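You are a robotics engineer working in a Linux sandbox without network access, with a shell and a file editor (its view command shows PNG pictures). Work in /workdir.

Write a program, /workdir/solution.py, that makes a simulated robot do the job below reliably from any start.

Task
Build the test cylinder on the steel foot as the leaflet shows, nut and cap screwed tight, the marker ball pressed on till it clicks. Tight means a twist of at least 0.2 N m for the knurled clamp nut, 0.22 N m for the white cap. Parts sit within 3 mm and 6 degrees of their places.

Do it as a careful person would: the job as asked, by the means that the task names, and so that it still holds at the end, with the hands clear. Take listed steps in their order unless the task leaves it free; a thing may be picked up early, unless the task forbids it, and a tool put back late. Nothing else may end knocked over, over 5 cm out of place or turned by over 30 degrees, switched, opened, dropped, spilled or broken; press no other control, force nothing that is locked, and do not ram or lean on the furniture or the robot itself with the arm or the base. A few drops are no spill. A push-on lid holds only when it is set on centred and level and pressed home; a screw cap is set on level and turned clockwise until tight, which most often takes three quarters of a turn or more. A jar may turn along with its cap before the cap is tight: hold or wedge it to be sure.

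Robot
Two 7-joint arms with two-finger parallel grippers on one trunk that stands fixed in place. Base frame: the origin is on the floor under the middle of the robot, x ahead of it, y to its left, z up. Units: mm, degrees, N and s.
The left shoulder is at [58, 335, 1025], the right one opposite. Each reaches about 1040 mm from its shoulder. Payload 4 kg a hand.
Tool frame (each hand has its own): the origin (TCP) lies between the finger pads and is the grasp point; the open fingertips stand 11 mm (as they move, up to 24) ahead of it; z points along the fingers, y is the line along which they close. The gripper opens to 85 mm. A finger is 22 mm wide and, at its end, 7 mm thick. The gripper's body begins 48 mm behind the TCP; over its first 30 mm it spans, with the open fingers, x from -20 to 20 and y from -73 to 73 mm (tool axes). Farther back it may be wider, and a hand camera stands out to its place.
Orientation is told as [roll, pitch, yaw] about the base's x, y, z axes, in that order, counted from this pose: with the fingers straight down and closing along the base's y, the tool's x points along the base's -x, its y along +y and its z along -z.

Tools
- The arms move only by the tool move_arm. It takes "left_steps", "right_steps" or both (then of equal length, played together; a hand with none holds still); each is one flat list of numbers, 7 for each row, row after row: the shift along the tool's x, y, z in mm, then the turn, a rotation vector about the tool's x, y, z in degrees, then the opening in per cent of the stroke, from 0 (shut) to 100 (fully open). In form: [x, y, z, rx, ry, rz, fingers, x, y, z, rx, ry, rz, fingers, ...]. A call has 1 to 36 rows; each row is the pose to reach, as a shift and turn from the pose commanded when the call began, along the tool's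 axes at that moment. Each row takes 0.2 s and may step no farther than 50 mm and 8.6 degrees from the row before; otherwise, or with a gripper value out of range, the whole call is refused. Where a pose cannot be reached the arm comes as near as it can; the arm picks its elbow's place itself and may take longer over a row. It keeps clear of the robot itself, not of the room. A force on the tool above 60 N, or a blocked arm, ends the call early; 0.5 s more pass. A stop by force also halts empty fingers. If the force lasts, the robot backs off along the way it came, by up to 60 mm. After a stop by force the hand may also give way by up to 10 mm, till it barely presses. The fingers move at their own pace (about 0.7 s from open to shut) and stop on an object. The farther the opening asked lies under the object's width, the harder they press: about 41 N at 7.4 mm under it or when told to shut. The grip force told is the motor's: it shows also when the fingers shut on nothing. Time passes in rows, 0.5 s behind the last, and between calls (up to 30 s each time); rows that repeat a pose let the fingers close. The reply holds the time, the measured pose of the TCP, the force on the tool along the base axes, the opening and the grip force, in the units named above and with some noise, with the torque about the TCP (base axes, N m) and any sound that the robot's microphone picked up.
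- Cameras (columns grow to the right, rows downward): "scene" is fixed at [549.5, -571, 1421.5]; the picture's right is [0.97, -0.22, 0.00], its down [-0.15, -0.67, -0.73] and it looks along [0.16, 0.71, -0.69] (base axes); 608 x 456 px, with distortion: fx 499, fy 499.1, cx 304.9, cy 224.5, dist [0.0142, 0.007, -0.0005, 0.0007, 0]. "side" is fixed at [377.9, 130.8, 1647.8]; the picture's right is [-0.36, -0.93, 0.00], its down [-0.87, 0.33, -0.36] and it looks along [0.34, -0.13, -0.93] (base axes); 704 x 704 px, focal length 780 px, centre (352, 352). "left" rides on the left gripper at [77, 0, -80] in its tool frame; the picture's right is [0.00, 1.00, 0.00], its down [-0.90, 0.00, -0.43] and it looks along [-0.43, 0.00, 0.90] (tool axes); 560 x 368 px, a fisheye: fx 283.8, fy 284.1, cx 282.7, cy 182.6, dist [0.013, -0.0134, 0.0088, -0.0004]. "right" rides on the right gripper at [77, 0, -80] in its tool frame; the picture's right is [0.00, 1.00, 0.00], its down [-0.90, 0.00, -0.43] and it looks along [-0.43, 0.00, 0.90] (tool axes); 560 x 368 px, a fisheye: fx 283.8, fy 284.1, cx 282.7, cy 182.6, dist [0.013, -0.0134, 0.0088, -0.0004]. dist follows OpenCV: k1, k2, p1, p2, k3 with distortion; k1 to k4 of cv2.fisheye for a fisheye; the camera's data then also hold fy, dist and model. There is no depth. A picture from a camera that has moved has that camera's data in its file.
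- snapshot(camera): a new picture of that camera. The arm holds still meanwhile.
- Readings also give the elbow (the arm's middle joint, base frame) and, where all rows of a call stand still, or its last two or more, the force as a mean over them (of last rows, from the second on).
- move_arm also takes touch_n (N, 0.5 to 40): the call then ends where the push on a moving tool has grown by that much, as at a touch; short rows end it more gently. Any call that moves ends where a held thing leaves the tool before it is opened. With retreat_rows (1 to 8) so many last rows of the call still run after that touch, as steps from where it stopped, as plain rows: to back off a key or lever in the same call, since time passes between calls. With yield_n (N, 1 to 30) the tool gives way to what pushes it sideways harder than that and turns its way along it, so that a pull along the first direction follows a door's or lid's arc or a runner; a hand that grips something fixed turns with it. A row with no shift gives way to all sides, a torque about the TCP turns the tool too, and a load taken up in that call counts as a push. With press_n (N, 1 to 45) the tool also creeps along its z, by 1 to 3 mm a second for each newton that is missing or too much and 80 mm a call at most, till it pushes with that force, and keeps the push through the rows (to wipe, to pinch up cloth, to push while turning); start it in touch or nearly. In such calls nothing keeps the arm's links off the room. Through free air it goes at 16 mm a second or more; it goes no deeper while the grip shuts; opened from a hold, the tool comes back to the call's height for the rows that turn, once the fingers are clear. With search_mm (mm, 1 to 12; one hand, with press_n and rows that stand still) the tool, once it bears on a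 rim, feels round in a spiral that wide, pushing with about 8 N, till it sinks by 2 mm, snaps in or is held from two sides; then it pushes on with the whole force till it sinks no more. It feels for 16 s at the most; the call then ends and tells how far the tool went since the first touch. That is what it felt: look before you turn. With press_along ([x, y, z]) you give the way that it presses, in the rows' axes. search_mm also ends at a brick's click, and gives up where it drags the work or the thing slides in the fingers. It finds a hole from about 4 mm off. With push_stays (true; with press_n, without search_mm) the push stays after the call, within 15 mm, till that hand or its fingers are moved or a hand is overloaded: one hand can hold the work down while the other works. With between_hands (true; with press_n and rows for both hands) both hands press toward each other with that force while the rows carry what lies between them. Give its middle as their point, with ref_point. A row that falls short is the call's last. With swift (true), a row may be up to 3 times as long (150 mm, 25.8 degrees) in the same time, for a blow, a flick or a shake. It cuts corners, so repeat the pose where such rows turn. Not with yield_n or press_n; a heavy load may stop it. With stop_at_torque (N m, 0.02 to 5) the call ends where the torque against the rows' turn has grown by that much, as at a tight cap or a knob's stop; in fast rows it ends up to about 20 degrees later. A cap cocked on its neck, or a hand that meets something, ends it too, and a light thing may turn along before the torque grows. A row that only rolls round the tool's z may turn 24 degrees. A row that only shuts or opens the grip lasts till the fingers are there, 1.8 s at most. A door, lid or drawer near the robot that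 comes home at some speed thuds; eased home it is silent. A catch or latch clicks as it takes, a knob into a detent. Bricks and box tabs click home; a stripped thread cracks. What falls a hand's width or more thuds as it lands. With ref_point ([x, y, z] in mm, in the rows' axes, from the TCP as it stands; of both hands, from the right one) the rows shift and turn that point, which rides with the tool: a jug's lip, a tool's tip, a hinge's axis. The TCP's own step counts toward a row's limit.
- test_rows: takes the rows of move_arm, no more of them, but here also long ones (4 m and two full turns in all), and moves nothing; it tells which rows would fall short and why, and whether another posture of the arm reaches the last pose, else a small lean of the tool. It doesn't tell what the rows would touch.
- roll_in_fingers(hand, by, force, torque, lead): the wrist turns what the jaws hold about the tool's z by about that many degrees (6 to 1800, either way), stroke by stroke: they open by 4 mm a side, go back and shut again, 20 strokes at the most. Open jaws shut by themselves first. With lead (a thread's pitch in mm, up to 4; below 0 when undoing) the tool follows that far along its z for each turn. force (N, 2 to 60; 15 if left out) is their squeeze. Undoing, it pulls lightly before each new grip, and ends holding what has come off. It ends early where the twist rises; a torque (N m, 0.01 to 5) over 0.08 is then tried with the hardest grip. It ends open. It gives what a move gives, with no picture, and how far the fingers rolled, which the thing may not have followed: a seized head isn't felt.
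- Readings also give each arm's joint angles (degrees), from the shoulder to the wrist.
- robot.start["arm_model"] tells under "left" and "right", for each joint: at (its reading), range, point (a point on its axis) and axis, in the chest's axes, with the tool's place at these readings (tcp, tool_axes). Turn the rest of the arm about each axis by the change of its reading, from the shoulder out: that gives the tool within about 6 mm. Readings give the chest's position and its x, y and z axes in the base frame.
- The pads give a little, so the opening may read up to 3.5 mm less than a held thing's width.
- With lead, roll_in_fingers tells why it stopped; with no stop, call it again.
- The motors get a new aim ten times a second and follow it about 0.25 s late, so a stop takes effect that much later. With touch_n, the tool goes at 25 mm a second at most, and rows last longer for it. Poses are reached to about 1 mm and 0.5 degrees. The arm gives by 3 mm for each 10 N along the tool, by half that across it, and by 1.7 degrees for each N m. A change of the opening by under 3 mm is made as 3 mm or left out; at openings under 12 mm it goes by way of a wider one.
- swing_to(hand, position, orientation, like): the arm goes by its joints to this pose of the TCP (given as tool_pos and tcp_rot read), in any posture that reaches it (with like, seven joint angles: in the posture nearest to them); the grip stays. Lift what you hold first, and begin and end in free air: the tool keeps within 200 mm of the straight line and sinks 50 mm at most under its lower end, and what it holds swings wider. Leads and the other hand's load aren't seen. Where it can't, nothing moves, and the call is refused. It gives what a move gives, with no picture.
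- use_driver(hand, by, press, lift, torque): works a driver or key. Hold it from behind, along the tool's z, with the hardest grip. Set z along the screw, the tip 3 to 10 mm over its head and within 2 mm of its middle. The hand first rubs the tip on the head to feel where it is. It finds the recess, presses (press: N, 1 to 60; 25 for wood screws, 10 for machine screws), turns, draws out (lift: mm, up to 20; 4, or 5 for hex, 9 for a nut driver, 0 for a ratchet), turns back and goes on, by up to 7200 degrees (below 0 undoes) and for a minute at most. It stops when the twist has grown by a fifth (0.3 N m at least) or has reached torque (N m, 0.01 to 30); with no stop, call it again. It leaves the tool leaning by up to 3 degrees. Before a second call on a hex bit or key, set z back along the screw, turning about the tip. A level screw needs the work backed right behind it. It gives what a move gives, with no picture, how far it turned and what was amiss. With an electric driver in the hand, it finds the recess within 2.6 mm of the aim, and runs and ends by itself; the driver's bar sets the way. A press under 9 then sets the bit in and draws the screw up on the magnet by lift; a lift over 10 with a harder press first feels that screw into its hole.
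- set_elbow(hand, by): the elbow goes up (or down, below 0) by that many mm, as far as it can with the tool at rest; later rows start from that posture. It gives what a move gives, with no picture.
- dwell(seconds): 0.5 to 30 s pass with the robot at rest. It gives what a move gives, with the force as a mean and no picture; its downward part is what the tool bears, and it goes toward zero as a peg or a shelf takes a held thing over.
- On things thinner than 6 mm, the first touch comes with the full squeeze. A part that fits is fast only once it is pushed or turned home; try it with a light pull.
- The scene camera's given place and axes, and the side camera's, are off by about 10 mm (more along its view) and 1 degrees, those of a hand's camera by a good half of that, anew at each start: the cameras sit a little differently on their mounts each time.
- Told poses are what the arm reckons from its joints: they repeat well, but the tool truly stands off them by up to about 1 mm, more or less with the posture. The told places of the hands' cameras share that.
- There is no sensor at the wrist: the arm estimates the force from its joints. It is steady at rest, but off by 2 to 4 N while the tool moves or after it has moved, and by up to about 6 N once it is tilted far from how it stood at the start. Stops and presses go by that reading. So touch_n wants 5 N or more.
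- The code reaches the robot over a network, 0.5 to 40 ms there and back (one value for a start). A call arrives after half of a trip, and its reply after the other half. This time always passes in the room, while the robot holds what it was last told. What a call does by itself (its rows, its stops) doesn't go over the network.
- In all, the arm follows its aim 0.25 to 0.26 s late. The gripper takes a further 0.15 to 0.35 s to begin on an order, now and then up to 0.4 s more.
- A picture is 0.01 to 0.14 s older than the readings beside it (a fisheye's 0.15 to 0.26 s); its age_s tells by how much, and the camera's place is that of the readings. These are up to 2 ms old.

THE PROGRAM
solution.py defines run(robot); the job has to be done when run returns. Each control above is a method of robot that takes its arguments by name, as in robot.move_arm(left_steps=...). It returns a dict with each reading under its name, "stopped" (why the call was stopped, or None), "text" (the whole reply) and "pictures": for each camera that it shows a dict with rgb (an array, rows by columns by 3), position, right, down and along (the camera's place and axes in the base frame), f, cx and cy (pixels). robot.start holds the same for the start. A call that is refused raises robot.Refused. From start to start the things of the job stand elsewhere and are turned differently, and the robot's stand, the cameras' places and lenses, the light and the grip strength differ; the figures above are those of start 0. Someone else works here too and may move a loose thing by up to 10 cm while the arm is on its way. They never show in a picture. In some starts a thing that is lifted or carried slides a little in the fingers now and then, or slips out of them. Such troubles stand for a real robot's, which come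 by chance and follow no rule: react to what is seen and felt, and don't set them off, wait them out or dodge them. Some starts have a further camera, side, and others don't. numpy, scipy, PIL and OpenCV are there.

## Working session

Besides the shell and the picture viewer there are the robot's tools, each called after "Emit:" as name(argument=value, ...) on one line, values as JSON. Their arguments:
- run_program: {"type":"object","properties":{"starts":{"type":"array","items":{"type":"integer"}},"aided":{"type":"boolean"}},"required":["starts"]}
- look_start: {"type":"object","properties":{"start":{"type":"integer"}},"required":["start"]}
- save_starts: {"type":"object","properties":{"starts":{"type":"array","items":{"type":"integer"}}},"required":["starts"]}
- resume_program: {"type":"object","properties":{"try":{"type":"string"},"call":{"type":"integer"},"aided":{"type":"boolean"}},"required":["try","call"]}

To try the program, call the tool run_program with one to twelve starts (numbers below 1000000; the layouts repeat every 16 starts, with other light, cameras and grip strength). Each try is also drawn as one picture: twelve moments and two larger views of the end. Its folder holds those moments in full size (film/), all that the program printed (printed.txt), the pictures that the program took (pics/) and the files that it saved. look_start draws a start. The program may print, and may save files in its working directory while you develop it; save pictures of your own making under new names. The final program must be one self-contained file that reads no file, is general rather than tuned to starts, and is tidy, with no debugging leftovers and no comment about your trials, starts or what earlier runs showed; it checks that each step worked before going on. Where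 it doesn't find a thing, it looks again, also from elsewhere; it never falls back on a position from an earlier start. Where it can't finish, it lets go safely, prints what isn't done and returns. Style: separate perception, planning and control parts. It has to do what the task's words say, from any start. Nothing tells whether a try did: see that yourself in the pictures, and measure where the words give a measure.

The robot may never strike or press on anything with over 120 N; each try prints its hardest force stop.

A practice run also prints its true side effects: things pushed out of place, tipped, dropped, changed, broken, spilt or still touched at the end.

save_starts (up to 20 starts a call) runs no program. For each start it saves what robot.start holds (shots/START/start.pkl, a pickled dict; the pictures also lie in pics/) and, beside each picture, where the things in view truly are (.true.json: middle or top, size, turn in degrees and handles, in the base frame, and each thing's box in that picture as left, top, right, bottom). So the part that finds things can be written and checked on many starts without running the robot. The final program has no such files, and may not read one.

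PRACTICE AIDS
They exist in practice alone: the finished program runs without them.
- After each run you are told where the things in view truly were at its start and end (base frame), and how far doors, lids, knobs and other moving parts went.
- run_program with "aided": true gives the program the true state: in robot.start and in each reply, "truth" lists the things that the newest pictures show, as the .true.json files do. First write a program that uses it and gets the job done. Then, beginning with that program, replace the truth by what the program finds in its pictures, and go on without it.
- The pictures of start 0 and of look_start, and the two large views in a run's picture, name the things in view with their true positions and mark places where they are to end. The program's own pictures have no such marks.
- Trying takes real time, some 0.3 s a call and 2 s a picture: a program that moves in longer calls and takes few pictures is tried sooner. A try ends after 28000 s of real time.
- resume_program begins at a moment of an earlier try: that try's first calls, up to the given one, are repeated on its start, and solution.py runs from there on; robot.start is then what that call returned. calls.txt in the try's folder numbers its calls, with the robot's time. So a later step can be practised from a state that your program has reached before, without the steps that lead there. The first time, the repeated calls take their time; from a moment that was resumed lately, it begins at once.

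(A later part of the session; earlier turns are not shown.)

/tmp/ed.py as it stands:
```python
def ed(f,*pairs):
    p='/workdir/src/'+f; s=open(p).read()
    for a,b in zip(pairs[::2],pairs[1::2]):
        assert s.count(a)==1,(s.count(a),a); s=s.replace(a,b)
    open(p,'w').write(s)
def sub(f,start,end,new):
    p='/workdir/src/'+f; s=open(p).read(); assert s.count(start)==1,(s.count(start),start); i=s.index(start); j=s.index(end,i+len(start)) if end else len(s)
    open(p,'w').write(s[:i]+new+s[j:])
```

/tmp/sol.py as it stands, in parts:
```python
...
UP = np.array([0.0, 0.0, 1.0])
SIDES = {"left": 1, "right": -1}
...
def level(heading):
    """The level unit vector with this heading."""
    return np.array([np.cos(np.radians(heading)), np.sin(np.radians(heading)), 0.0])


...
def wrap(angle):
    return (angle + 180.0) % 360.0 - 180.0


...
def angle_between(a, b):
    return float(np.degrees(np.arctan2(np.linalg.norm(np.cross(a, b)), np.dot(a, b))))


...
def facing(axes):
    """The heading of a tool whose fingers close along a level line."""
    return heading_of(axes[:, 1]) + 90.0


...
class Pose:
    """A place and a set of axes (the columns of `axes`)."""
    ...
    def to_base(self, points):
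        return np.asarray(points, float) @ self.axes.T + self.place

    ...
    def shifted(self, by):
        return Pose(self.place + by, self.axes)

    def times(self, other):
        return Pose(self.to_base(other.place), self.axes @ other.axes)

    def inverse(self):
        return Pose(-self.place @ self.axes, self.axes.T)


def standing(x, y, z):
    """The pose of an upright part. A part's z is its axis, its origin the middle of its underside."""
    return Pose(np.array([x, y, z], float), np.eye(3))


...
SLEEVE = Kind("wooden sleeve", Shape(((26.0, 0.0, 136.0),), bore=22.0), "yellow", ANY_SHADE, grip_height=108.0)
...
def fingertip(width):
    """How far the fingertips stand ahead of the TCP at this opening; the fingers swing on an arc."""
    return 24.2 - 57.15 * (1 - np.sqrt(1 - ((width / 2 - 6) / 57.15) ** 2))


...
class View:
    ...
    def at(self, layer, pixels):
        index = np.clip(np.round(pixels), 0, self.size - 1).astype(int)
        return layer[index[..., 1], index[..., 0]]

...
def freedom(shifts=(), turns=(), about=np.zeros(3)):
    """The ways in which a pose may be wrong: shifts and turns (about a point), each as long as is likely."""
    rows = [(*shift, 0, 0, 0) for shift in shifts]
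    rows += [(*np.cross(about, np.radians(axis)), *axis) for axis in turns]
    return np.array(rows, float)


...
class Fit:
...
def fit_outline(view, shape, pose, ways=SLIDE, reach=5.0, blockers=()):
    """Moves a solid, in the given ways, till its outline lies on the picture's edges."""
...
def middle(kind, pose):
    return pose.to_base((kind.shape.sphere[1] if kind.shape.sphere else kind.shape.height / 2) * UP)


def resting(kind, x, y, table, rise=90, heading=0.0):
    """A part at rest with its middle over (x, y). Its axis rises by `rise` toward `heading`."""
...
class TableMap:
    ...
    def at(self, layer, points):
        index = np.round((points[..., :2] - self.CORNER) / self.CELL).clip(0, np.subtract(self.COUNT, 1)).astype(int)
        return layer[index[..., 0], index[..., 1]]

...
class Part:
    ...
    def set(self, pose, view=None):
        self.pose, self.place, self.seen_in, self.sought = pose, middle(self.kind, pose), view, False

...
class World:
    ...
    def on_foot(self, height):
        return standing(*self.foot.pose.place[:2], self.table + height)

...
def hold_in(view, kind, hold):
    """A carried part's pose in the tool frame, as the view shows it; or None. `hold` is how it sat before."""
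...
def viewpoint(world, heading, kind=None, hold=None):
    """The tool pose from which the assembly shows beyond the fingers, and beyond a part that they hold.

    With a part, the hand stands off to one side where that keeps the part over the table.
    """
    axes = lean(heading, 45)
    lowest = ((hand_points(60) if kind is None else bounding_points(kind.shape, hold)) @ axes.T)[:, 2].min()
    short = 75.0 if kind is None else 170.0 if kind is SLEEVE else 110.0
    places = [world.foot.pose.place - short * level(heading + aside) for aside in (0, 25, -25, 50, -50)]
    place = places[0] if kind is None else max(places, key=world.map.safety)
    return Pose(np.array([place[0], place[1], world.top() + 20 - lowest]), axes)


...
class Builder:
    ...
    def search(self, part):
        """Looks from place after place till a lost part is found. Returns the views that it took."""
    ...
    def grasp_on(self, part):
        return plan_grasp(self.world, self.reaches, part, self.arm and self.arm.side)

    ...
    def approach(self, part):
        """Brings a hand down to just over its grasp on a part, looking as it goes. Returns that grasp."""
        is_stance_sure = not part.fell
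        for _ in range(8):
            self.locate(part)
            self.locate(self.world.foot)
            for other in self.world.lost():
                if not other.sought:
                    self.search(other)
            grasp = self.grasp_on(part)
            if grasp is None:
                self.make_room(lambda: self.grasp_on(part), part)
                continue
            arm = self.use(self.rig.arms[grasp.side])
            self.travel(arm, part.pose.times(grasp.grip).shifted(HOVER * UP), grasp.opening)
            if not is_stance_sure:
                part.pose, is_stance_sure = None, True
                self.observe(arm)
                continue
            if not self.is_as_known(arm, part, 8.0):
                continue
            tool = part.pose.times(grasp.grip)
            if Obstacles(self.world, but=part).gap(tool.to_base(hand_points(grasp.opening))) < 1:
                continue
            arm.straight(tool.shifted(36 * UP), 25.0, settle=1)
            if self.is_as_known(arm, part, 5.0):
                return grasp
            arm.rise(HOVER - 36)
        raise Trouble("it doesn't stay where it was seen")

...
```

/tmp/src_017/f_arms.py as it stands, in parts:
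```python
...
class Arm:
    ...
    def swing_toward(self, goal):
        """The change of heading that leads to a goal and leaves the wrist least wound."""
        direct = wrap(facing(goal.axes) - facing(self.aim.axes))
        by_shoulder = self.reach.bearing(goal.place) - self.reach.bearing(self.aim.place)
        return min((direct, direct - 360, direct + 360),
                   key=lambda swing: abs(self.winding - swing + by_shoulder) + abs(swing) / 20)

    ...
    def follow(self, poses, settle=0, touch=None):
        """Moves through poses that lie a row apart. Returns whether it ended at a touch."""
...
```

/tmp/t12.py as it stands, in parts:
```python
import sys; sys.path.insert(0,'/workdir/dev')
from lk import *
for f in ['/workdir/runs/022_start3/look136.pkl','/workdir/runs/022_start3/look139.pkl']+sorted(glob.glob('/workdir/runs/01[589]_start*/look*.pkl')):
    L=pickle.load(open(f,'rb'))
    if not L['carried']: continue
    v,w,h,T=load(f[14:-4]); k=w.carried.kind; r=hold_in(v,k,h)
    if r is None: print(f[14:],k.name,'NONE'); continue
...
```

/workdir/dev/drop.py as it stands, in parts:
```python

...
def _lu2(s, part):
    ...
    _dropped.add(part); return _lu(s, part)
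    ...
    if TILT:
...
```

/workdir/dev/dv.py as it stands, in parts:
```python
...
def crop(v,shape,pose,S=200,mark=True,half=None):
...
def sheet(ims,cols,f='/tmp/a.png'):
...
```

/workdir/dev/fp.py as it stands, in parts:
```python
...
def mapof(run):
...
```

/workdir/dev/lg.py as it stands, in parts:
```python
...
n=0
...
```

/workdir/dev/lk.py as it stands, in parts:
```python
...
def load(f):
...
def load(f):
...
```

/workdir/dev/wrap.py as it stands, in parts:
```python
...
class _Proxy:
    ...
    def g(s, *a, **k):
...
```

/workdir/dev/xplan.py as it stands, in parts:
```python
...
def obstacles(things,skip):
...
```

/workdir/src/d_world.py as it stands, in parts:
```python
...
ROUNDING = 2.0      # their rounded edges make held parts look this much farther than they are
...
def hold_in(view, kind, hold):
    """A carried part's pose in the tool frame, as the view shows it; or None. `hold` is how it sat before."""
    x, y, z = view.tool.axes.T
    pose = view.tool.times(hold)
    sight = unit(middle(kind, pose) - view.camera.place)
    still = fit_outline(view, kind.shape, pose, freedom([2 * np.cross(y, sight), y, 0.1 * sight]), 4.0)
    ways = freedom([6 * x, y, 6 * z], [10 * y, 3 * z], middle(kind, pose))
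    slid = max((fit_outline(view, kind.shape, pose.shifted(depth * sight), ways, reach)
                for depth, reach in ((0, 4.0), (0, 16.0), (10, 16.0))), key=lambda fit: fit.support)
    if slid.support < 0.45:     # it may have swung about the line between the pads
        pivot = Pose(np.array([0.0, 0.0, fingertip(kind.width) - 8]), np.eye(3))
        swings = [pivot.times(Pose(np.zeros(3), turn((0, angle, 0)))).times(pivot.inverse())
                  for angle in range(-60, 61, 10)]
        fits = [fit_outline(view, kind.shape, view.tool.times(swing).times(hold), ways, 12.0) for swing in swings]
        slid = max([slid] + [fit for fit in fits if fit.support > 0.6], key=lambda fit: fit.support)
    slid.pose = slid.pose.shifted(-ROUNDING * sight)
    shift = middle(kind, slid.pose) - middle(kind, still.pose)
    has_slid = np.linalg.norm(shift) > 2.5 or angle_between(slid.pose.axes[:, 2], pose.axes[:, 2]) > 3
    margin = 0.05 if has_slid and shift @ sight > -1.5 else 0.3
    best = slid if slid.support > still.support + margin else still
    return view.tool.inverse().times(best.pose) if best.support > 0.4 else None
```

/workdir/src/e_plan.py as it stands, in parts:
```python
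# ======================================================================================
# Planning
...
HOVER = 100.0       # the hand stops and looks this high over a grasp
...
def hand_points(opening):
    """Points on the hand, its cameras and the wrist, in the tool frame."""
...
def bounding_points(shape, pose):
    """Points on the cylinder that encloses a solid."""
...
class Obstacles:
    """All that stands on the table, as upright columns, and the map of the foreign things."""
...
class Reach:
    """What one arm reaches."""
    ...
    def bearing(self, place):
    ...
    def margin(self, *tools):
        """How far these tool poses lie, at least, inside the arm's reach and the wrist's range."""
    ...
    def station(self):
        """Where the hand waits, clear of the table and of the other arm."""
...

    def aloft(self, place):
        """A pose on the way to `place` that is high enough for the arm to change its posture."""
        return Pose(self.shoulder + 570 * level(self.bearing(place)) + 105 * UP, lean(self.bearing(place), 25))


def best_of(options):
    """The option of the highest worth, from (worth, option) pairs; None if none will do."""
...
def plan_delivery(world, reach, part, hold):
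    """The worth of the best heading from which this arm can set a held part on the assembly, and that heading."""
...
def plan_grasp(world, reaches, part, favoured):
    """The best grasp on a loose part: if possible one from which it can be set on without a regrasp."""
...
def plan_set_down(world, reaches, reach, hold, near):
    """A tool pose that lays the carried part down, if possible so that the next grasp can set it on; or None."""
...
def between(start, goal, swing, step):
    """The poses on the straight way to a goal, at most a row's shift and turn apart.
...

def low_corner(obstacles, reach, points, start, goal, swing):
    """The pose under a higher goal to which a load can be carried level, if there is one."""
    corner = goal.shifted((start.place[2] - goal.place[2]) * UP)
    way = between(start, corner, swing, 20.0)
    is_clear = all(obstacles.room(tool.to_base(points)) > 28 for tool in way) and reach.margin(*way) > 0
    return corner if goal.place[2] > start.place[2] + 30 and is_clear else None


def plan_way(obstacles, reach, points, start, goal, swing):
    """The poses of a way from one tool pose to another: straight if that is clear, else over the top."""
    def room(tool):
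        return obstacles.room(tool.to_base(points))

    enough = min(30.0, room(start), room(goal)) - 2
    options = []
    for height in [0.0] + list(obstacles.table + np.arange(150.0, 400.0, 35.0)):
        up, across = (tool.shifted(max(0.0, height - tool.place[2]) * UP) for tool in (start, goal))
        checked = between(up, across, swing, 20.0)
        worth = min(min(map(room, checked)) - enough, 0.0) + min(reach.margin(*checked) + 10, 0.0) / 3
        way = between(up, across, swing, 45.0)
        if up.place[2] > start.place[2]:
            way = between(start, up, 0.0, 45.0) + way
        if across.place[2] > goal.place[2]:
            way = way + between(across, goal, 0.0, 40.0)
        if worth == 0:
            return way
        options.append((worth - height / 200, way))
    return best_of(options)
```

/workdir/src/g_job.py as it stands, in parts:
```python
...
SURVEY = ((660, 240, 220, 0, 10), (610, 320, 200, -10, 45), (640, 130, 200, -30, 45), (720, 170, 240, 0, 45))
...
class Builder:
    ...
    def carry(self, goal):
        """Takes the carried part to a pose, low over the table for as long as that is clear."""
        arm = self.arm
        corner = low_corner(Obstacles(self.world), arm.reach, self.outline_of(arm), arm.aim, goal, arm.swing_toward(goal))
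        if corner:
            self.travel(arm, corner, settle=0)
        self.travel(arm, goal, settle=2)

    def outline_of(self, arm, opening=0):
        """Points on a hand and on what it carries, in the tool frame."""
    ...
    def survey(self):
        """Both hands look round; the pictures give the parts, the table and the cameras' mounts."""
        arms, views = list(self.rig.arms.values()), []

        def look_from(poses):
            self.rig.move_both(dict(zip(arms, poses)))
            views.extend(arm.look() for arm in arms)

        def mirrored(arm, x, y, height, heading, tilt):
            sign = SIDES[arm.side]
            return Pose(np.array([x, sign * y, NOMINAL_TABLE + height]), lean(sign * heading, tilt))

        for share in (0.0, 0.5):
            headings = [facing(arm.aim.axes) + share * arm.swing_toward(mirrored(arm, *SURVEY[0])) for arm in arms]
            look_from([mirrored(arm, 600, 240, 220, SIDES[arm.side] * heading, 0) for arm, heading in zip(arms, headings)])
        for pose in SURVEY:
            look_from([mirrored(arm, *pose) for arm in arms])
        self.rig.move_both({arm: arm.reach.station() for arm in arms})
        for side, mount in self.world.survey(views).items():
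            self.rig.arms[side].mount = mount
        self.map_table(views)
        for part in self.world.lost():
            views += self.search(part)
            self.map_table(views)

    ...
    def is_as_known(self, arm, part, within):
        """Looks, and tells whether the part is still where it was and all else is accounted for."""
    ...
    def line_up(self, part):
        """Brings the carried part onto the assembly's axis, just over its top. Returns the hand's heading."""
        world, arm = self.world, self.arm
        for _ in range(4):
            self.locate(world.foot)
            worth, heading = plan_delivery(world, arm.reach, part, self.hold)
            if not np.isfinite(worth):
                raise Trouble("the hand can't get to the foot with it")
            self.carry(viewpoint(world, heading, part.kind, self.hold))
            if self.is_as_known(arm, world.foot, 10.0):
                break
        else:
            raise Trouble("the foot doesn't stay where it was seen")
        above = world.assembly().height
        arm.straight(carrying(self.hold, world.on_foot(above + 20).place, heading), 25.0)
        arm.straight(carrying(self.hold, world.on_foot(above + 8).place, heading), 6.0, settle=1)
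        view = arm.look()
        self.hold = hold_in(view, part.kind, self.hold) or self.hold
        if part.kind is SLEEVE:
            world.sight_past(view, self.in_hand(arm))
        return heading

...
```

```bash
cd /workdir; cat > /tmp/e.py <<'E'
import sys; sys.path.insert(0,'/workdir/dev')
from ed import *
sub('d_world.py','    if slid.support < 0.45:',None,'''    slid.pose = slid.pose.shifted(-ROUNDING * sight)
    shift = middle(kind, slid.pose) - middle(kind, still.pose)
    has_slid = np.linalg.norm(shift) > 2.5 or angle_between(slid.pose.axes[:, 2], pose.axes[:, 2]) > 3
    best = slid if shift @ sight > -1.5 and slid.support > still.support + (0.05 if has_slid else 0.3) else still
    if best.support < 0.45:
        best = max(best, swung_in(view, kind, hold), key=lambda fit: fit.support)
    return view.tool.inverse().times(best.pose) if best.support > 0.4 else None


def swung_in(view, kind, hold):
    """The fit of a carried part that has swung far about the line between the pads."""
    x, y, z = view.tool.axes.T
    pivot, fits = (fingertip(kind.width) - 8) * UP, []
    ways = freedom([6 * x, y, 6 * z], [10 * y, 3 * z], view.tool.to_base(pivot))
    for swing in (turn((0, angle, 0)) for angle in range(-60, 61, 10)):
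        pose = view.tool.times(Pose(pivot - swing @ pivot, swing)).times(hold)
        fits.append(fit_outline(view, kind.shape, fit_outline(view, kind.shape, pose, ways, 12.0).pose, ways, 4.0))
    return max((fit for fit in fits if fit.support > 0.6), key=lambda fit: fit.support, default=Fit(None, 0.0, 0.0))


''')
ed('g_job.py','''            self.carry(viewpoint(world, heading, part.kind, self.hold))
            if self.is_as_known(arm, world.foot, 10.0):
''','''            planned = self.hold.axes[:, 2]
            self.carry(viewpoint(world, heading, part.kind, self.hold))
            if self.is_as_known(arm, world.foot, 10.0) and angle_between(planned, self.hold.axes[:, 2]) < 10:
''')
E
python3 /tmp/e.py; python3 /tmp/t12.py; ls runs/022_start3/state*; python3 dev/res.py 018_start3 8 "SEED=3; TILT=75; WHICH=[8,9,10]" dev/drop.py
```

```text
022_start3/look136.pkl wooden sleeve d 32.9 a 37.7 err [-0.66 -1.85 -0.17]
022_start3/look139.pkl wooden sleeve d 32.7 a 37.8 err [-0.37 -1.53 -0.51]
018_start0/look146.pkl knurled clamp nut d 3.7 a 0.9 err [ 0.31 -2.75 -3.92]
018_start4/look249.pkl white cap d 7.1 a 3.1 err [-0.71  0.15 -1.42]
018_start4/look313.pkl marker ball d 3.6 a 18.3 err [ 0.8  -0.22  0.28]
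runs/022_start3/state000_7.pkl
runs/022_start3/state111_8.pkl
resume 018_start3 call 210
```

```bash
cd /workdir; cat > /tmp/t13.py <<'E'
import sys; sys.path.insert(0,'/workdir/dev')
from lk import *
ims=[]
for f in ['018_start4/look313','018_start4/look316','018_start0/look311']:
    if not glob.glob('/workdir/runs/'+f+'.pkl'): print('no',f); continue
    v,w,h,T=load(f); k=w.carried.kind; r=hold_in(v,k,h); print(f,v.tool.times(h).to_base(17.5*UP),[t['centre'] for t in T if t['name']==k.name])
    ims+=[crop(v,k.shape,v.tool.times(h),250,True,70),crop(v,k.shape,v.tool.times(r),250,True,70)]
sheet(ims,6)
E
python3 /tmp/t13.py; python3 dev/lg.py 018_start4 305 317 prw | grep -v outline | cut -c1-150
```

```text
018_start4/look313 [576.32  71.14 958.77] [[575.0, 70.0, 960.0]]
018_start4/look316 [560.07 176.05 942.84] [[560.0, 176.0, 944.0]]
no 018_start0/look311
#305sobserve 0.0s marker:[647.2 3.8 752.4] err[0.2 -0.2 0.4]
#306 t=555.4 | r p[646.0,8.7,802.7] r[0.2,0.2,-71.2] w42.8
#307sobserve 0.0s marker:[647.6 4. 752.4] err[0.6 -0. 0.4]
#308 t=557.6 {8.0} | r p[646.2,8.0,767.4] r[0.2,0.1,-71.2] w42.8
#309 t=559.2 | r p[646.1,8.8,767.6] r[0.0,-0.2,-70.8] w24.8
#310 t=560.1 | r p[645.8,8.8,827.2] r[0.0,-0.2,-70.8] w24.8
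>line_up marker ball
>carry
#311 t=564.4 | r p[571.9,65.1,827.0] r[0.0,45.1,-134.4] w24.8
#312 t=566.2 | r p[571.3,66.0,973.1] r[-0.1,44.8,-134.6] w24.8
#313shold_in d[-1.5 0.1 -1.5] a0.0 [574.9 69.5 958.7] err[-0.1 -0.5 -1.3]
observe 0.0s steel:[560.7 175.8 817.2] err[-0.3 -1.2 0.2]
#314 t=568.6 | r p[551.5,167.5,964.3] r[1.6,80.8,-132.9] w24.8
#315 t=570.7 | r p[551.2,167.2,951.5] r[1.0,80.7,-133.4] w24.8
#316shold_in d[-0.3 0.4 -0.3] a0.0 [560.1 175.5 942.6] err[0.1 -0.5 -1.4]
>press
#317 t=571.8 | r p[551.2,167.1,945.6] r[1.1,80.7,-133.4] w24.8
```

View /tmp/a.png

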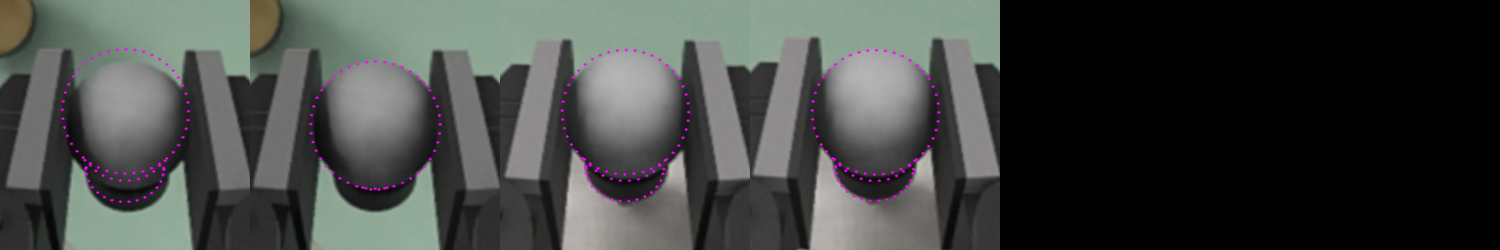

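```bash
cd /workdir; cat > /tmp/e.py <<'E'
import sys; sys.path.insert(0,'/workdir/dev')
from ed import *
ed('d_world.py','    if best.support < 0.45:\n','    if kind is SLEEVE and best.support < 0.5:\n','if best.support > 0.4 else None','if best.support > 0.8 * kind.support else None',
'"""The fit of a carried part that has swung','"""The fit of a long part that has swung')
E
python3 /tmp/e.py; python3 dev/res.py 018_start3 8 "SEED=3; TILT=75; WHICH=[8,9,10]" dev/drop.py
```

```text
resume 018_start3 call 210
```

Emit:
resume_program(try="018_start3", call=210, aided=true)

```text
start 3: the program ran to its end; ended at 705 s after 179 calls; force stops 0; side effects: none; picture: runs/023_start3/film.png
truly, at the start (base frame, mm): steel foot middle [591.0, -80.0, 817.0], turned -153.0 degrees; brass weight middle [635.0, 335.0, 747.0], turned -131.0 degrees; white spacer middle [716.0, 180.0, 750.0], turned 46.0 degrees; red damper middle [714.0, -100.0, 747.0], turned 38.0 degrees; blue logger middle [725.0, 348.0, 750.0], turned -170.0 degrees; black spacer middle [764.0, 99.0, 747.0], turned 103.0 degrees; brass weight middle [772.0, -302.0, 747.0], turned -172.0 degrees; wooden sleeve middle [652.0, -229.0, 808.0], turned 174.0 degrees; knurled clamp nut middle [784.0, 166.0, 747.0], turned -180.0 degrees; white cap middle [716.0, 249.0, 755.0], turned 69.0 degrees; marker ball middle [661.0, 36.0, 752.0], turned 104.0 degrees
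truly, at the end (base frame, mm): steel foot middle [592.0, -80.0, 817.0], turned -154.0 degrees; brass weight middle [591.0, -80.0, 773.0], turned -171.0 degrees; red damper middle [591.0, -79.0, 808.0], turned 34.0 degrees; blue logger middle [592.0, -79.0, 825.0], turned 148.0 degrees; brass weight middle [592.0, -79.0, 857.0], turned -161.0 degrees; wooden sleeve middle [592.0, -80.0, 826.0], turned -6.0 degrees; knurled clamp nut middle [592.0, -80.0, 872.0], turned 118.0 degrees; white cap middle [592.0, -80.0, 902.0], turned -13.0 degrees; marker ball middle [592.0, -80.0, 927.0], turned -108.0 degrees; processor module middle [595.0, -605.0, 749.0], turned -90.0 degrees; sensor board middle [580.0, -690.0, 747.0], turned -96.0 degrees
wooden sleeve: the part slipped from the left hand
white cap: the part slipped from the right hand
white cap: the left arm fell short of a pose
marker ball: the part slipped from the left hand
The test cylinder is built.
```

```bash
cd /workdir; python3 dev/sp2.py 023_start3 wooden 0 40 | cut -c1-900;  python3 dev/sp2.py 023_start3 white 38 100 | cut -c1-1200; python3 dev/sp2.py 023_start3 marker 130 200 | cut -c1-700; python3 dev/st.py '023*'; n=$(grep -n "fell short" runs/023_start3/log.txt | head -1 | cut -d: -f1); c=$(head -$n runs/023_start3/log.txt | grep -o '^  #[0-9]*' | tail -1 | tr -d ' #'); python3 dev/lg.py 023_start3 $((c-5)) $((c+3)) prq | grep -v outline_of | cut -c1-260
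```

```text
>mount 
#0>pick wooden sleeve 2:[650.6 -230.1 807.7] err[-1.4 -1.1 -0.3] 4:[650.3 -230.4 807.7] err[-1.7 -1.4 -0.3] >line_up 
#8DROP wooden sleeve 9 #10 the part slipped from the left hand >mount 
#10>pick wooden sleeve 12:[632.4 -209.9 765.7] err[-0.6 -0.9 -0.3] 15:[631.9 -209.7 765.7] err[-1.1 -0.7 -0.3] 17:- 19:- >line_up 24:- 33:- >mount 
#33>pick white cap 35:- 37:- >line_up
>line_up 
#41DROP white cap 10 #43 the part slipped from the right hand >mount 
#43>pick white cap 45:[850.3 304.9 754.8] err[-2.7 1.9 -0.2] 48:[855. 301. 754.8] err[0. -1. -0.2] 50:[854.9 301.1 754.8] err[-0.1 0.1 -0.2] 52:[855.1 300.1 754.8] err[-0.9 -0.9 -0.2] >set_down #59 the left arm fell short of a pose >set_down #63 n row 16 (left hand): the held thing left the tool #64 the part slipped from the left hand >mount 
#64>pick white cap 66:[728.3 176.9 754.7] err[0.3 -1.1 -0.3] 68:[727.7 177.5 754.7] err[-0.3 -0.5 -0.3] 70:[727.6 177.1 754.7] err[-0.4 -0.9 -0.3] 72:[727.7 177. 754.7] err[-0.3 -1. -0.3] >line_up 78:- 87:- >tighten 89:- 96:-
136:- >mount 
#136>pick marker ball 138:[660.5 34.6 751.4] err[-0.5 -1.4 -0.6] 140:[660.7 34.8 751.4] err[-0.3 -1.2 -0.6] >line_up 
#144DROP marker ball 14 #146 the part slipped from the left hand >mount 
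#146>pick marker ball 148:[680.6 -120.1 751.4] err[-0.4 -2.1 -0.6] 151:[681.3 -118. 751.4] err[0.3 -0. -0.6] 153:[681.3 -117.5 751.4] err[0.3 0.5 -0.6] 155:[681. -118.6 751.4] err[-0. -0.6 -0.6] >line_up 160:- 178:-
023_start3 grip 45.4 minq2 17 maxq 146 nudges {} | woo-0.5 whi+2.8 whiT-0.9 mar+0.5
     #10 the part slipped from the left hand; #42 thud; #43 the part slipped from the right hand; #56 short; #58 swing; #59 short; #59 the left arm fell short of a pose; #60 short; #62 swing; #63  the held thing left the tool; #63 thud; #64 the part slipped from the left hand; #145 thud; #146 the part slipped from the left hand; #173 snap
#54 t=467.9 | l p[848.7,302.5,763.6] r[0.0,45.0,155.7] q[-1 64 10 74 -91 27 107]
#55 t=469.0 | l p[848.8,302.6,823.6] r[0.0,45.0,155.7] q[1 58 13 74 -82 30 95]
>set_down
#56 t=472.9 | l p[777.4,121.7,888.9] r[-0.5,19.4,92.3] q[9 76 26 2 -45 97 77] ['left hand out of reach, approached as far as the arm can: row 12 (row 12: joint 4 at its end (1 is at the shoulder); short by 5.0 mm and 2.0 degrees)', ]
#57 t=476.0 | l p[605.0,172.9,1130.8] r[0.2,24.7,163.7] q[51 22 54 77 -25 66 19]
#58 t=479.1 swing_to{'hand': 'left', 'position': [605.2382688421266, 172.8473158780361, 1130.47], 'orientation': [0.06020801634752121, 24.91008623838551, 163.51885132842304], 'like': [16.563138461156637, 40, 0, 90, 0, 20, 0]} | l n0 p[604.9,172.6,1130.3] r[0.1
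#59 t=484.8 | l p[633.1,-46.8,985.6] r[-0.3,-5.4,54.9] q[35 68 -42 2 47 110 90] ['left hand out of reach, approached as far as the arm can: row 16 (row 16: joint 4 at its end (1 is at the shoulder); short by 10.0 mm and 4.0 degrees)', ]
<set_down TROUBLE the left arm fell short of a pose
<mount TROUBLE the left arm fell short of a pose
>let_go
>set_down
#60 t=487.8 | l p[643.1,-27.0,976.8] r[-0.6,-6.3,69.4] q[34 70 -41 1 47 110 78] ['left hand out of reach, approached as far as the arm can: row 3 (row 3: joint 4 at its end (1 is at the shoulder); short by 12.0 mm and 7.0 degrees)', ]
#61 t=490.9 | l p[543.2,33.9,1129.3] r[-0.4,25.2,148.1] q[7 20 -36 76 17 63 -12]
#62 t=493.3 swing_to{'hand': 'left', 'position': [543.4086949003772, 34.17249638028112, 1129.4475291443498], 'orientation': [-0.1198992016203105, 25.06005274531426, 148.1558768608337], 'like': [31.879191067601784, 40, 0, 90, 0, 20, 0]} | l n0 p[542.8,34.3,1129
```

```bash
cd /workdir; cat > /tmp/e.py <<'E'
import sys; sys.path.insert(0,'/workdir/dev')
from ed import *
sub('e_plan.py','def plan_way(','# ======','''def plan_way(obstacles, reach, points, start, goal, swing):
    """The poses of a way from one tool pose to another.

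    It is straight if that is clear, else over the top; a hand that can't turn on its way turns nearer the shoulder.
    """
    def room(tool):
        return obstacles.room(tool.to_base(points))

    enough = min(30.0, room(start), room(goal)) - 2
    options = []
    for turns_apart, height in product((False, True), [0.0, *(obstacles.table + np.arange(150.0, 400.0, 35.0))]):
        up, across = (tool.shifted(max(0.0, height - tool.place[2]) * UP) for tool in (start, goal))
        legs = [(up, across, swing)]
        if turns_apart:
            place = reach.within((up.place + across.place) / 2)
            before, after = Pose(place, start.axes), Pose(place, goal.axes)
            legs = [(up, before, 0.0), (before, after, swing), (after, across, 0.0)]
        checked = [tool for leg in legs for tool in between(*leg, 20.0)]
        worth = min(min(map(room, checked)) - enough, 0.0) + min(reach.margin(*checked) + 10, 0.0) / 3
        way = [tool for leg in legs for tool in between(*leg, 45.0)]
        if up.place[2] > start.place[2]:
            way = between(start, up, 0.0, 45.0) + way
        if across.place[2] > goal.place[2]:
            way = way + between(across, goal, 0.0, 40.0)
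        if worth == 0:
            return way
        options.append((worth - height / 200 - 2 * turns_apart, way))
    return best_of(options)


''')
ed('e_plan.py','''    def aloft(self, place):''','''    def within(self, place):
        """The point at the same height and bearing where the hand can lean most ways."""
        return self.shoulder + 530 * level(self.bearing(place)) + (place - self.shoulder)[2] * UP

    def aloft(self, place):''')
E
python3 /tmp/e.py; cat > /tmp/t14.py <<'E'
import sys; sys.path.insert(0,'/workdir/dev')
from fp import *
mp=mapof('018_start3'); R=[Reach(h,np.array([58,s*335,1025.])) for h,s in SIDES.items()]
rng=np.random.default_rng(0)
def way(w,r,pts,a,b):
    best=None
    d=wrap(facing(b.axes)-facing(a.axes)); by=r.bearing(b.place)-r.bearing(a.place); wind=-wrap(facing(a.axes)-r.bearing(a.place))
    sw=min((d,d-360,d+360),key=lambda s:abs(wind-s+by)+abs(s)/20)
    W=plan_way(Obstacles(w),r,pts,a,b,sw); return r.margin(*W),min(Obstacles(w).room(t.to_base(pts)) for t in W),len(W)
for i,rise in ((9,-71),(9,0),(7,0),(7,-90),(8,0)):
    v,w,h,T=load('023_start3/look048'); w.map=mp; p=w.parts[i]; w.built={q:q.seat for q in w.parts[1:i]}
    for q in w.parts[i+1:10]: q.pose=None
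    out=[]; t=time.time()
    while len(out)<25:
        x,y=rng.uniform(550,860),rng.uniform(-400,400)
        if mp.at(mp.room,np.array([x,y]))<30 or np.hypot(x-591,y+80)<70+p.kind.shape.height/2: continue
        p.set(resting(p.kind,x,y,w.table,rise,rng.uniform(0,360))); g=plan_grasp(w,R,p,None)
        if not g: continue
        r=[r for r in R if r.side==g.side][0]; a=p.pose.times(g.grip); m0=way(w,r,hand_points(60),r.station(),a.shifted(HOVER*UP))
        w.carried=p; p.pose=None; pts=np.vstack([hand_points(p.kind.width),bounding_points(p.kind.shape,g.hold)])
        b=viewpoint(w,plan_delivery(w,r,p,g.hold)[1],p.kind,g.hold) if g.delivers else plan_set_down(w,R,r,g.hold,w.foot.place).shifted(45*UP)
        out.append(m0+way(w,r,pts,a.shifted(60*UP),b)); w.carried=None
    out=np.array(out); print(p.kind.name,rise,'min',out.min(0),'max len',out[:,[2,5]].max(0),'n<-10',(out[:,[0,3]]<-10.5).sum(0),'%.1fs'%((time.time()-t)/25))
E
python3 /tmp/t14.py
```

```text
white cap -71 min [ 13.72  18.12   9.   -78.73   8.37  19.  ] max len [31. 39.] n<-10 [0 7] 0.4s
white cap 0 min [ 16.56  31.69   9.   -34.01  16.08   3.  ] max len [29. 27.] n<-10 [0 1] 0.3s
knurled clamp nut 0 min [  2.52  38.21   9.   -46.96  22.39   3.  ] max len [30. 32.] n<-10 [0 2] 0.3s
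knurled clamp nut -90 min [ 62.87  20.11   8.   -84.37  19.9   20.  ] max len [22. 31.] n<-10 [ 0 19] 0.7s
wooden sleeve 0 min [19.25 42.53  8.    6.51 37.13 16.  ] max len [32. 32.] n<-10 [0 0] 0.6sTraceback (most recent call last):
  File "/tmp/e.py", line 3, in <module>
    sub('e_plan.py','def plan_way(','# ======','''def plan_way(obstacles, reach, points, start, goal, swing):
    ~~~^^^^^^^^^^^^^^^^^^^^^^^^^^^^^^^^^^^^^^^^^^^^^^^^^^^^^^^^^^^^^^^^^^^^^^^^^^^^^^^^^^^^^^^^^^^^^^^^^^^^^^
        """The poses of a way from one tool pose to another.
        ^^^^^^^^^^^^^^^^^^^^^^^^^^^^^^^^^^^^^^^^^^^^^^^^^^^^
    ...<27 lines>...
    
    
    ''')
    ^^^^
  File "/workdir/dev/ed.py", line 7, in sub
    p='/workdir/src/'+f; s=open(p).read(); assert s.count(start)==1,(s.count(start),start); i=s.index(start); j=s.index(end,i+len(start)) if end else len(s)
                                                                                                                ~~~~~~~^^^^^^^^^^^^^^^^^^
ValueError: substring not found
```

```bash
cd /workdir; sed -i "s/'def plan_way(','# ======'/'def plan_way(',None/" /tmp/e.py; python3 /tmp/e.py; tail -c 200 src/e_plan.py | cat -A | tail -4; python3 /tmp/t14.py
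```

```text
        options.append((worth - height / 200 - 2 * turns_apart, way))$
    return best_of(options)$
$
$
white cap -71 min [ 13.72  18.12   9.   -51.    14.64  19.  ] max len [31. 61.] n<-10 [0 1] 0.6s
white cap 0 min [16.56 31.69  9.   11.18 16.08  3.  ] max len [29. 37.] n<-10 [0 0] 0.4s
knurled clamp nut 0 min [ 2.52 38.21  9.   -1.07 27.64  3.  ] max len [30. 36.] n<-10 [0 0] 0.3s
knurled clamp nut -90 min [ 62.87  20.11   8.   -13.52  29.63  20.  ] max len [22. 48.] n<-10 [0 1] 0.8s
wooden sleeve 0 min [19.25 42.53  8.    6.51 37.13 16.  ] max len [32. 32.] n<-10 [0 0] 0.6s
```

```bash
cd /workdir; cat > /tmp/e.py <<'E'
import sys; sys.path.insert(0,'/workdir/dev')
from ed import *
ed('d_world.py','standing(*self.foot.pose.place[:2], self.table + height)','standing(*self.foot.place[:2], self.table + height)')
ed('e_plan.py','places = [world.foot.pose.place - short','places = [world.foot.place - short')
ed('g_job.py','''                    self.search(other)
            grasp = self.grasp_on(part)
''','''                    self.search(other)
            if part.pose is None:
                continue
            grasp = self.grasp_on(part)
''')
E
python3 /tmp/e.py; python3 dev/st.py '01[04589]*' | grep -o "^0[^ ]* grip [0-9.]*" | awk '{print $3}' | sort -n | tr '\n' ' '; echo; awk 'length>120{print FILENAME":"FNR": "$0}' src/*; python3 -m pyflakes /tmp/sol.py 2>&1 | head; python3 dev/lg.py 019_start12 190 228 Tg | grep -v "^>" | grep "roll_in\|STOP" | cut -c1-300
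```

```text
24.6 27.6 27.7 28.7 30.4 30.5 31.7 32.4 32.5 32.6 34.5 34.6 36.4 38.4 39.4 40.5 41.2 41.5 45.3 45.6 
src/e_plan.py:330:     count = max(np.linalg.norm(goal.place - start.place) / step, np.hypot(1.1 * swing, 1.5 * np.linalg.norm(rest)) / 8.3)
src/e_plan.py:332:     return [Pose(start.place + share * (goal.place - start.place), turn(share * swing * UP) @ start.axes @ turn(share * rest))
src/f_arms.py:102:         return self.follow(between(self.aim, goal, wrap(facing(goal.axes) - facing(self.aim.axes)), step), settle, touch)
src/g_job.py:76:         corner = low_corner(Obstacles(self.world), arm.reach, self.outline_of(arm), arm.aim, goal, arm.swing_toward(goal))
src/g_job.py:114:             look_from([mirrored(arm, 600, 240, 220, SIDES[arm.side] * heading, 0) for arm, heading in zip(arms, headings)])
python3.13: No module named pyflakes
#192 t=343.9 roll_in_fingers{'hand': 'left', 'by': 360, 'torque': 0.21, 'lead': 1.25} | l n0 T[-0.14,-0.04,0.11] g0.1 | r n0 T[-0.15,-0.52,-0.47] g23.2 STOP<the twist at the wrist rose to the torque asked for> ['fingers rolled: 157.0', 'strokes: 3', 'stopped: the twist at the wrist rose to the torqu
```

```bash
cd /workdir; cat > /tmp/e.py <<'E'
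import sys; sys.path.insert(0,'/workdir/dev')
from ed import *
sub('e_plan.py','    count = max(np.linalg.norm(goal.place - start.place) / step','def low_corner','''    shift, angle = goal.place - start.place, np.hypot(1.1 * swing, 1.5 * np.linalg.norm(rest))
    count = max(1, int(np.ceil(max(np.linalg.norm(shift) / step, angle / 8.3))))
    return [Pose(start.place + share * shift, turn(share * swing * UP) @ start.axes @ turn(share * rest))
            for share in np.arange(1, count + 1) / count]


''')
ed('f_arms.py','''        return self.follow(between(self.aim, goal, wrap(facing(goal.axes) - facing(self.aim.axes)), step), settle, touch)
''','''        swing = wrap(facing(goal.axes) - facing(self.aim.axes))
        return self.follow(between(self.aim, goal, swing, step), settle, touch)
''')
ed('g_job.py','''        arm = self.arm
        corner = low_corner(Obstacles(self.world), arm.reach, self.outline_of(arm), arm.aim, goal, arm.swing_toward(goal))
''','''        arm, points = self.arm, self.outline_of(self.arm)
        corner = low_corner(Obstacles(self.world), arm.reach, points, arm.aim, goal, arm.swing_toward(goal))
''','''            headings = [facing(arm.aim.axes) + share * arm.swing_toward(mirrored(arm, *SURVEY[0])) for arm in arms]
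            look_from([mirrored(arm, 600, 240, 220, SIDES[arm.side] * heading, 0) for arm, heading in zip(arms, headings)])
''','''            look_from([turned_in(arm, share) for arm in arms])
''','''        for share in (0.0, 0.5):
''','''        def turned_in(arm, share):
            heading = facing(arm.aim.axes) + share * arm.swing_toward(mirrored(arm, *SURVEY[0]))
            return mirrored(arm, 600, 240, 220, SIDES[arm.side] * heading, 0)

        for share in (0.0, 0.5):
''')
E
python3 /tmp/e.py; awk 'length>120{print FILENAME":"FNR}' src/*; for i in 0 8; do python3 dev/mock.py $(seq $i $((i+7))) > /tmp/m$i.txt 2>&1 & done; wait; cat /tmp/m0.txt /tmp/m8.txt | cut -c1-62 | paste - -; dev/build.sh; cp -r src /tmp/src_024
```

```text
0 sim 502 calls 259 cpu 8 gap 7 reach 19 wind 128 room 57 l45/	1 sim 499 calls 259 cpu 7 gap 7 reach 29 wind 128 room 46 r45/
2 sim 702 calls 333 cpu 19 gap 7 reach 13 wind 128 room 86 l45	3 sim 495 calls 255 cpu 7 gap 7 reach 15 wind 128 room 76 r45/
4 sim 504 calls 259 cpu 5 gap 7 reach 5 wind 128 room 48 r45/2	5 sim 519 calls 264 cpu 5 gap 7 reach 3 wind 164 room 52 r45/2
6 sim 493 calls 256 cpu 5 gap 7 reach 42 wind 128 room 76 l45/	7 sim 499 calls 259 cpu 5 gap 7 reach 23 wind 128 room 57 r45/
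8 sim 515 calls 256 cpu 9 gap 7 reach 22 wind 168 room 48 r45/	9 sim 507 calls 252 cpu 8 gap 7 reach 43 wind 128 room 76 l45/
10 sim 494 calls 258 cpu 7 gap 7 reach 16 wind 128 room 76 l45	11 sim 507 calls 259 cpu 5 gap 7 reach -7 wind 135 room 67 r45
12 sim 501 calls 253 cpu 5 gap 7 reach 26 wind 128 room 57 l45	13 sim 512 calls 257 cpu 5 gap 7 reach 14 wind 153 room 67 r45
14 sim 513 calls 259 cpu 5 gap 7 reach 6 wind 128 room 0 l45/1	15 sim 500 calls 258 cpu 5 gap 7 reach 33 wind 128 room 57 r45
2119 solution.py
```

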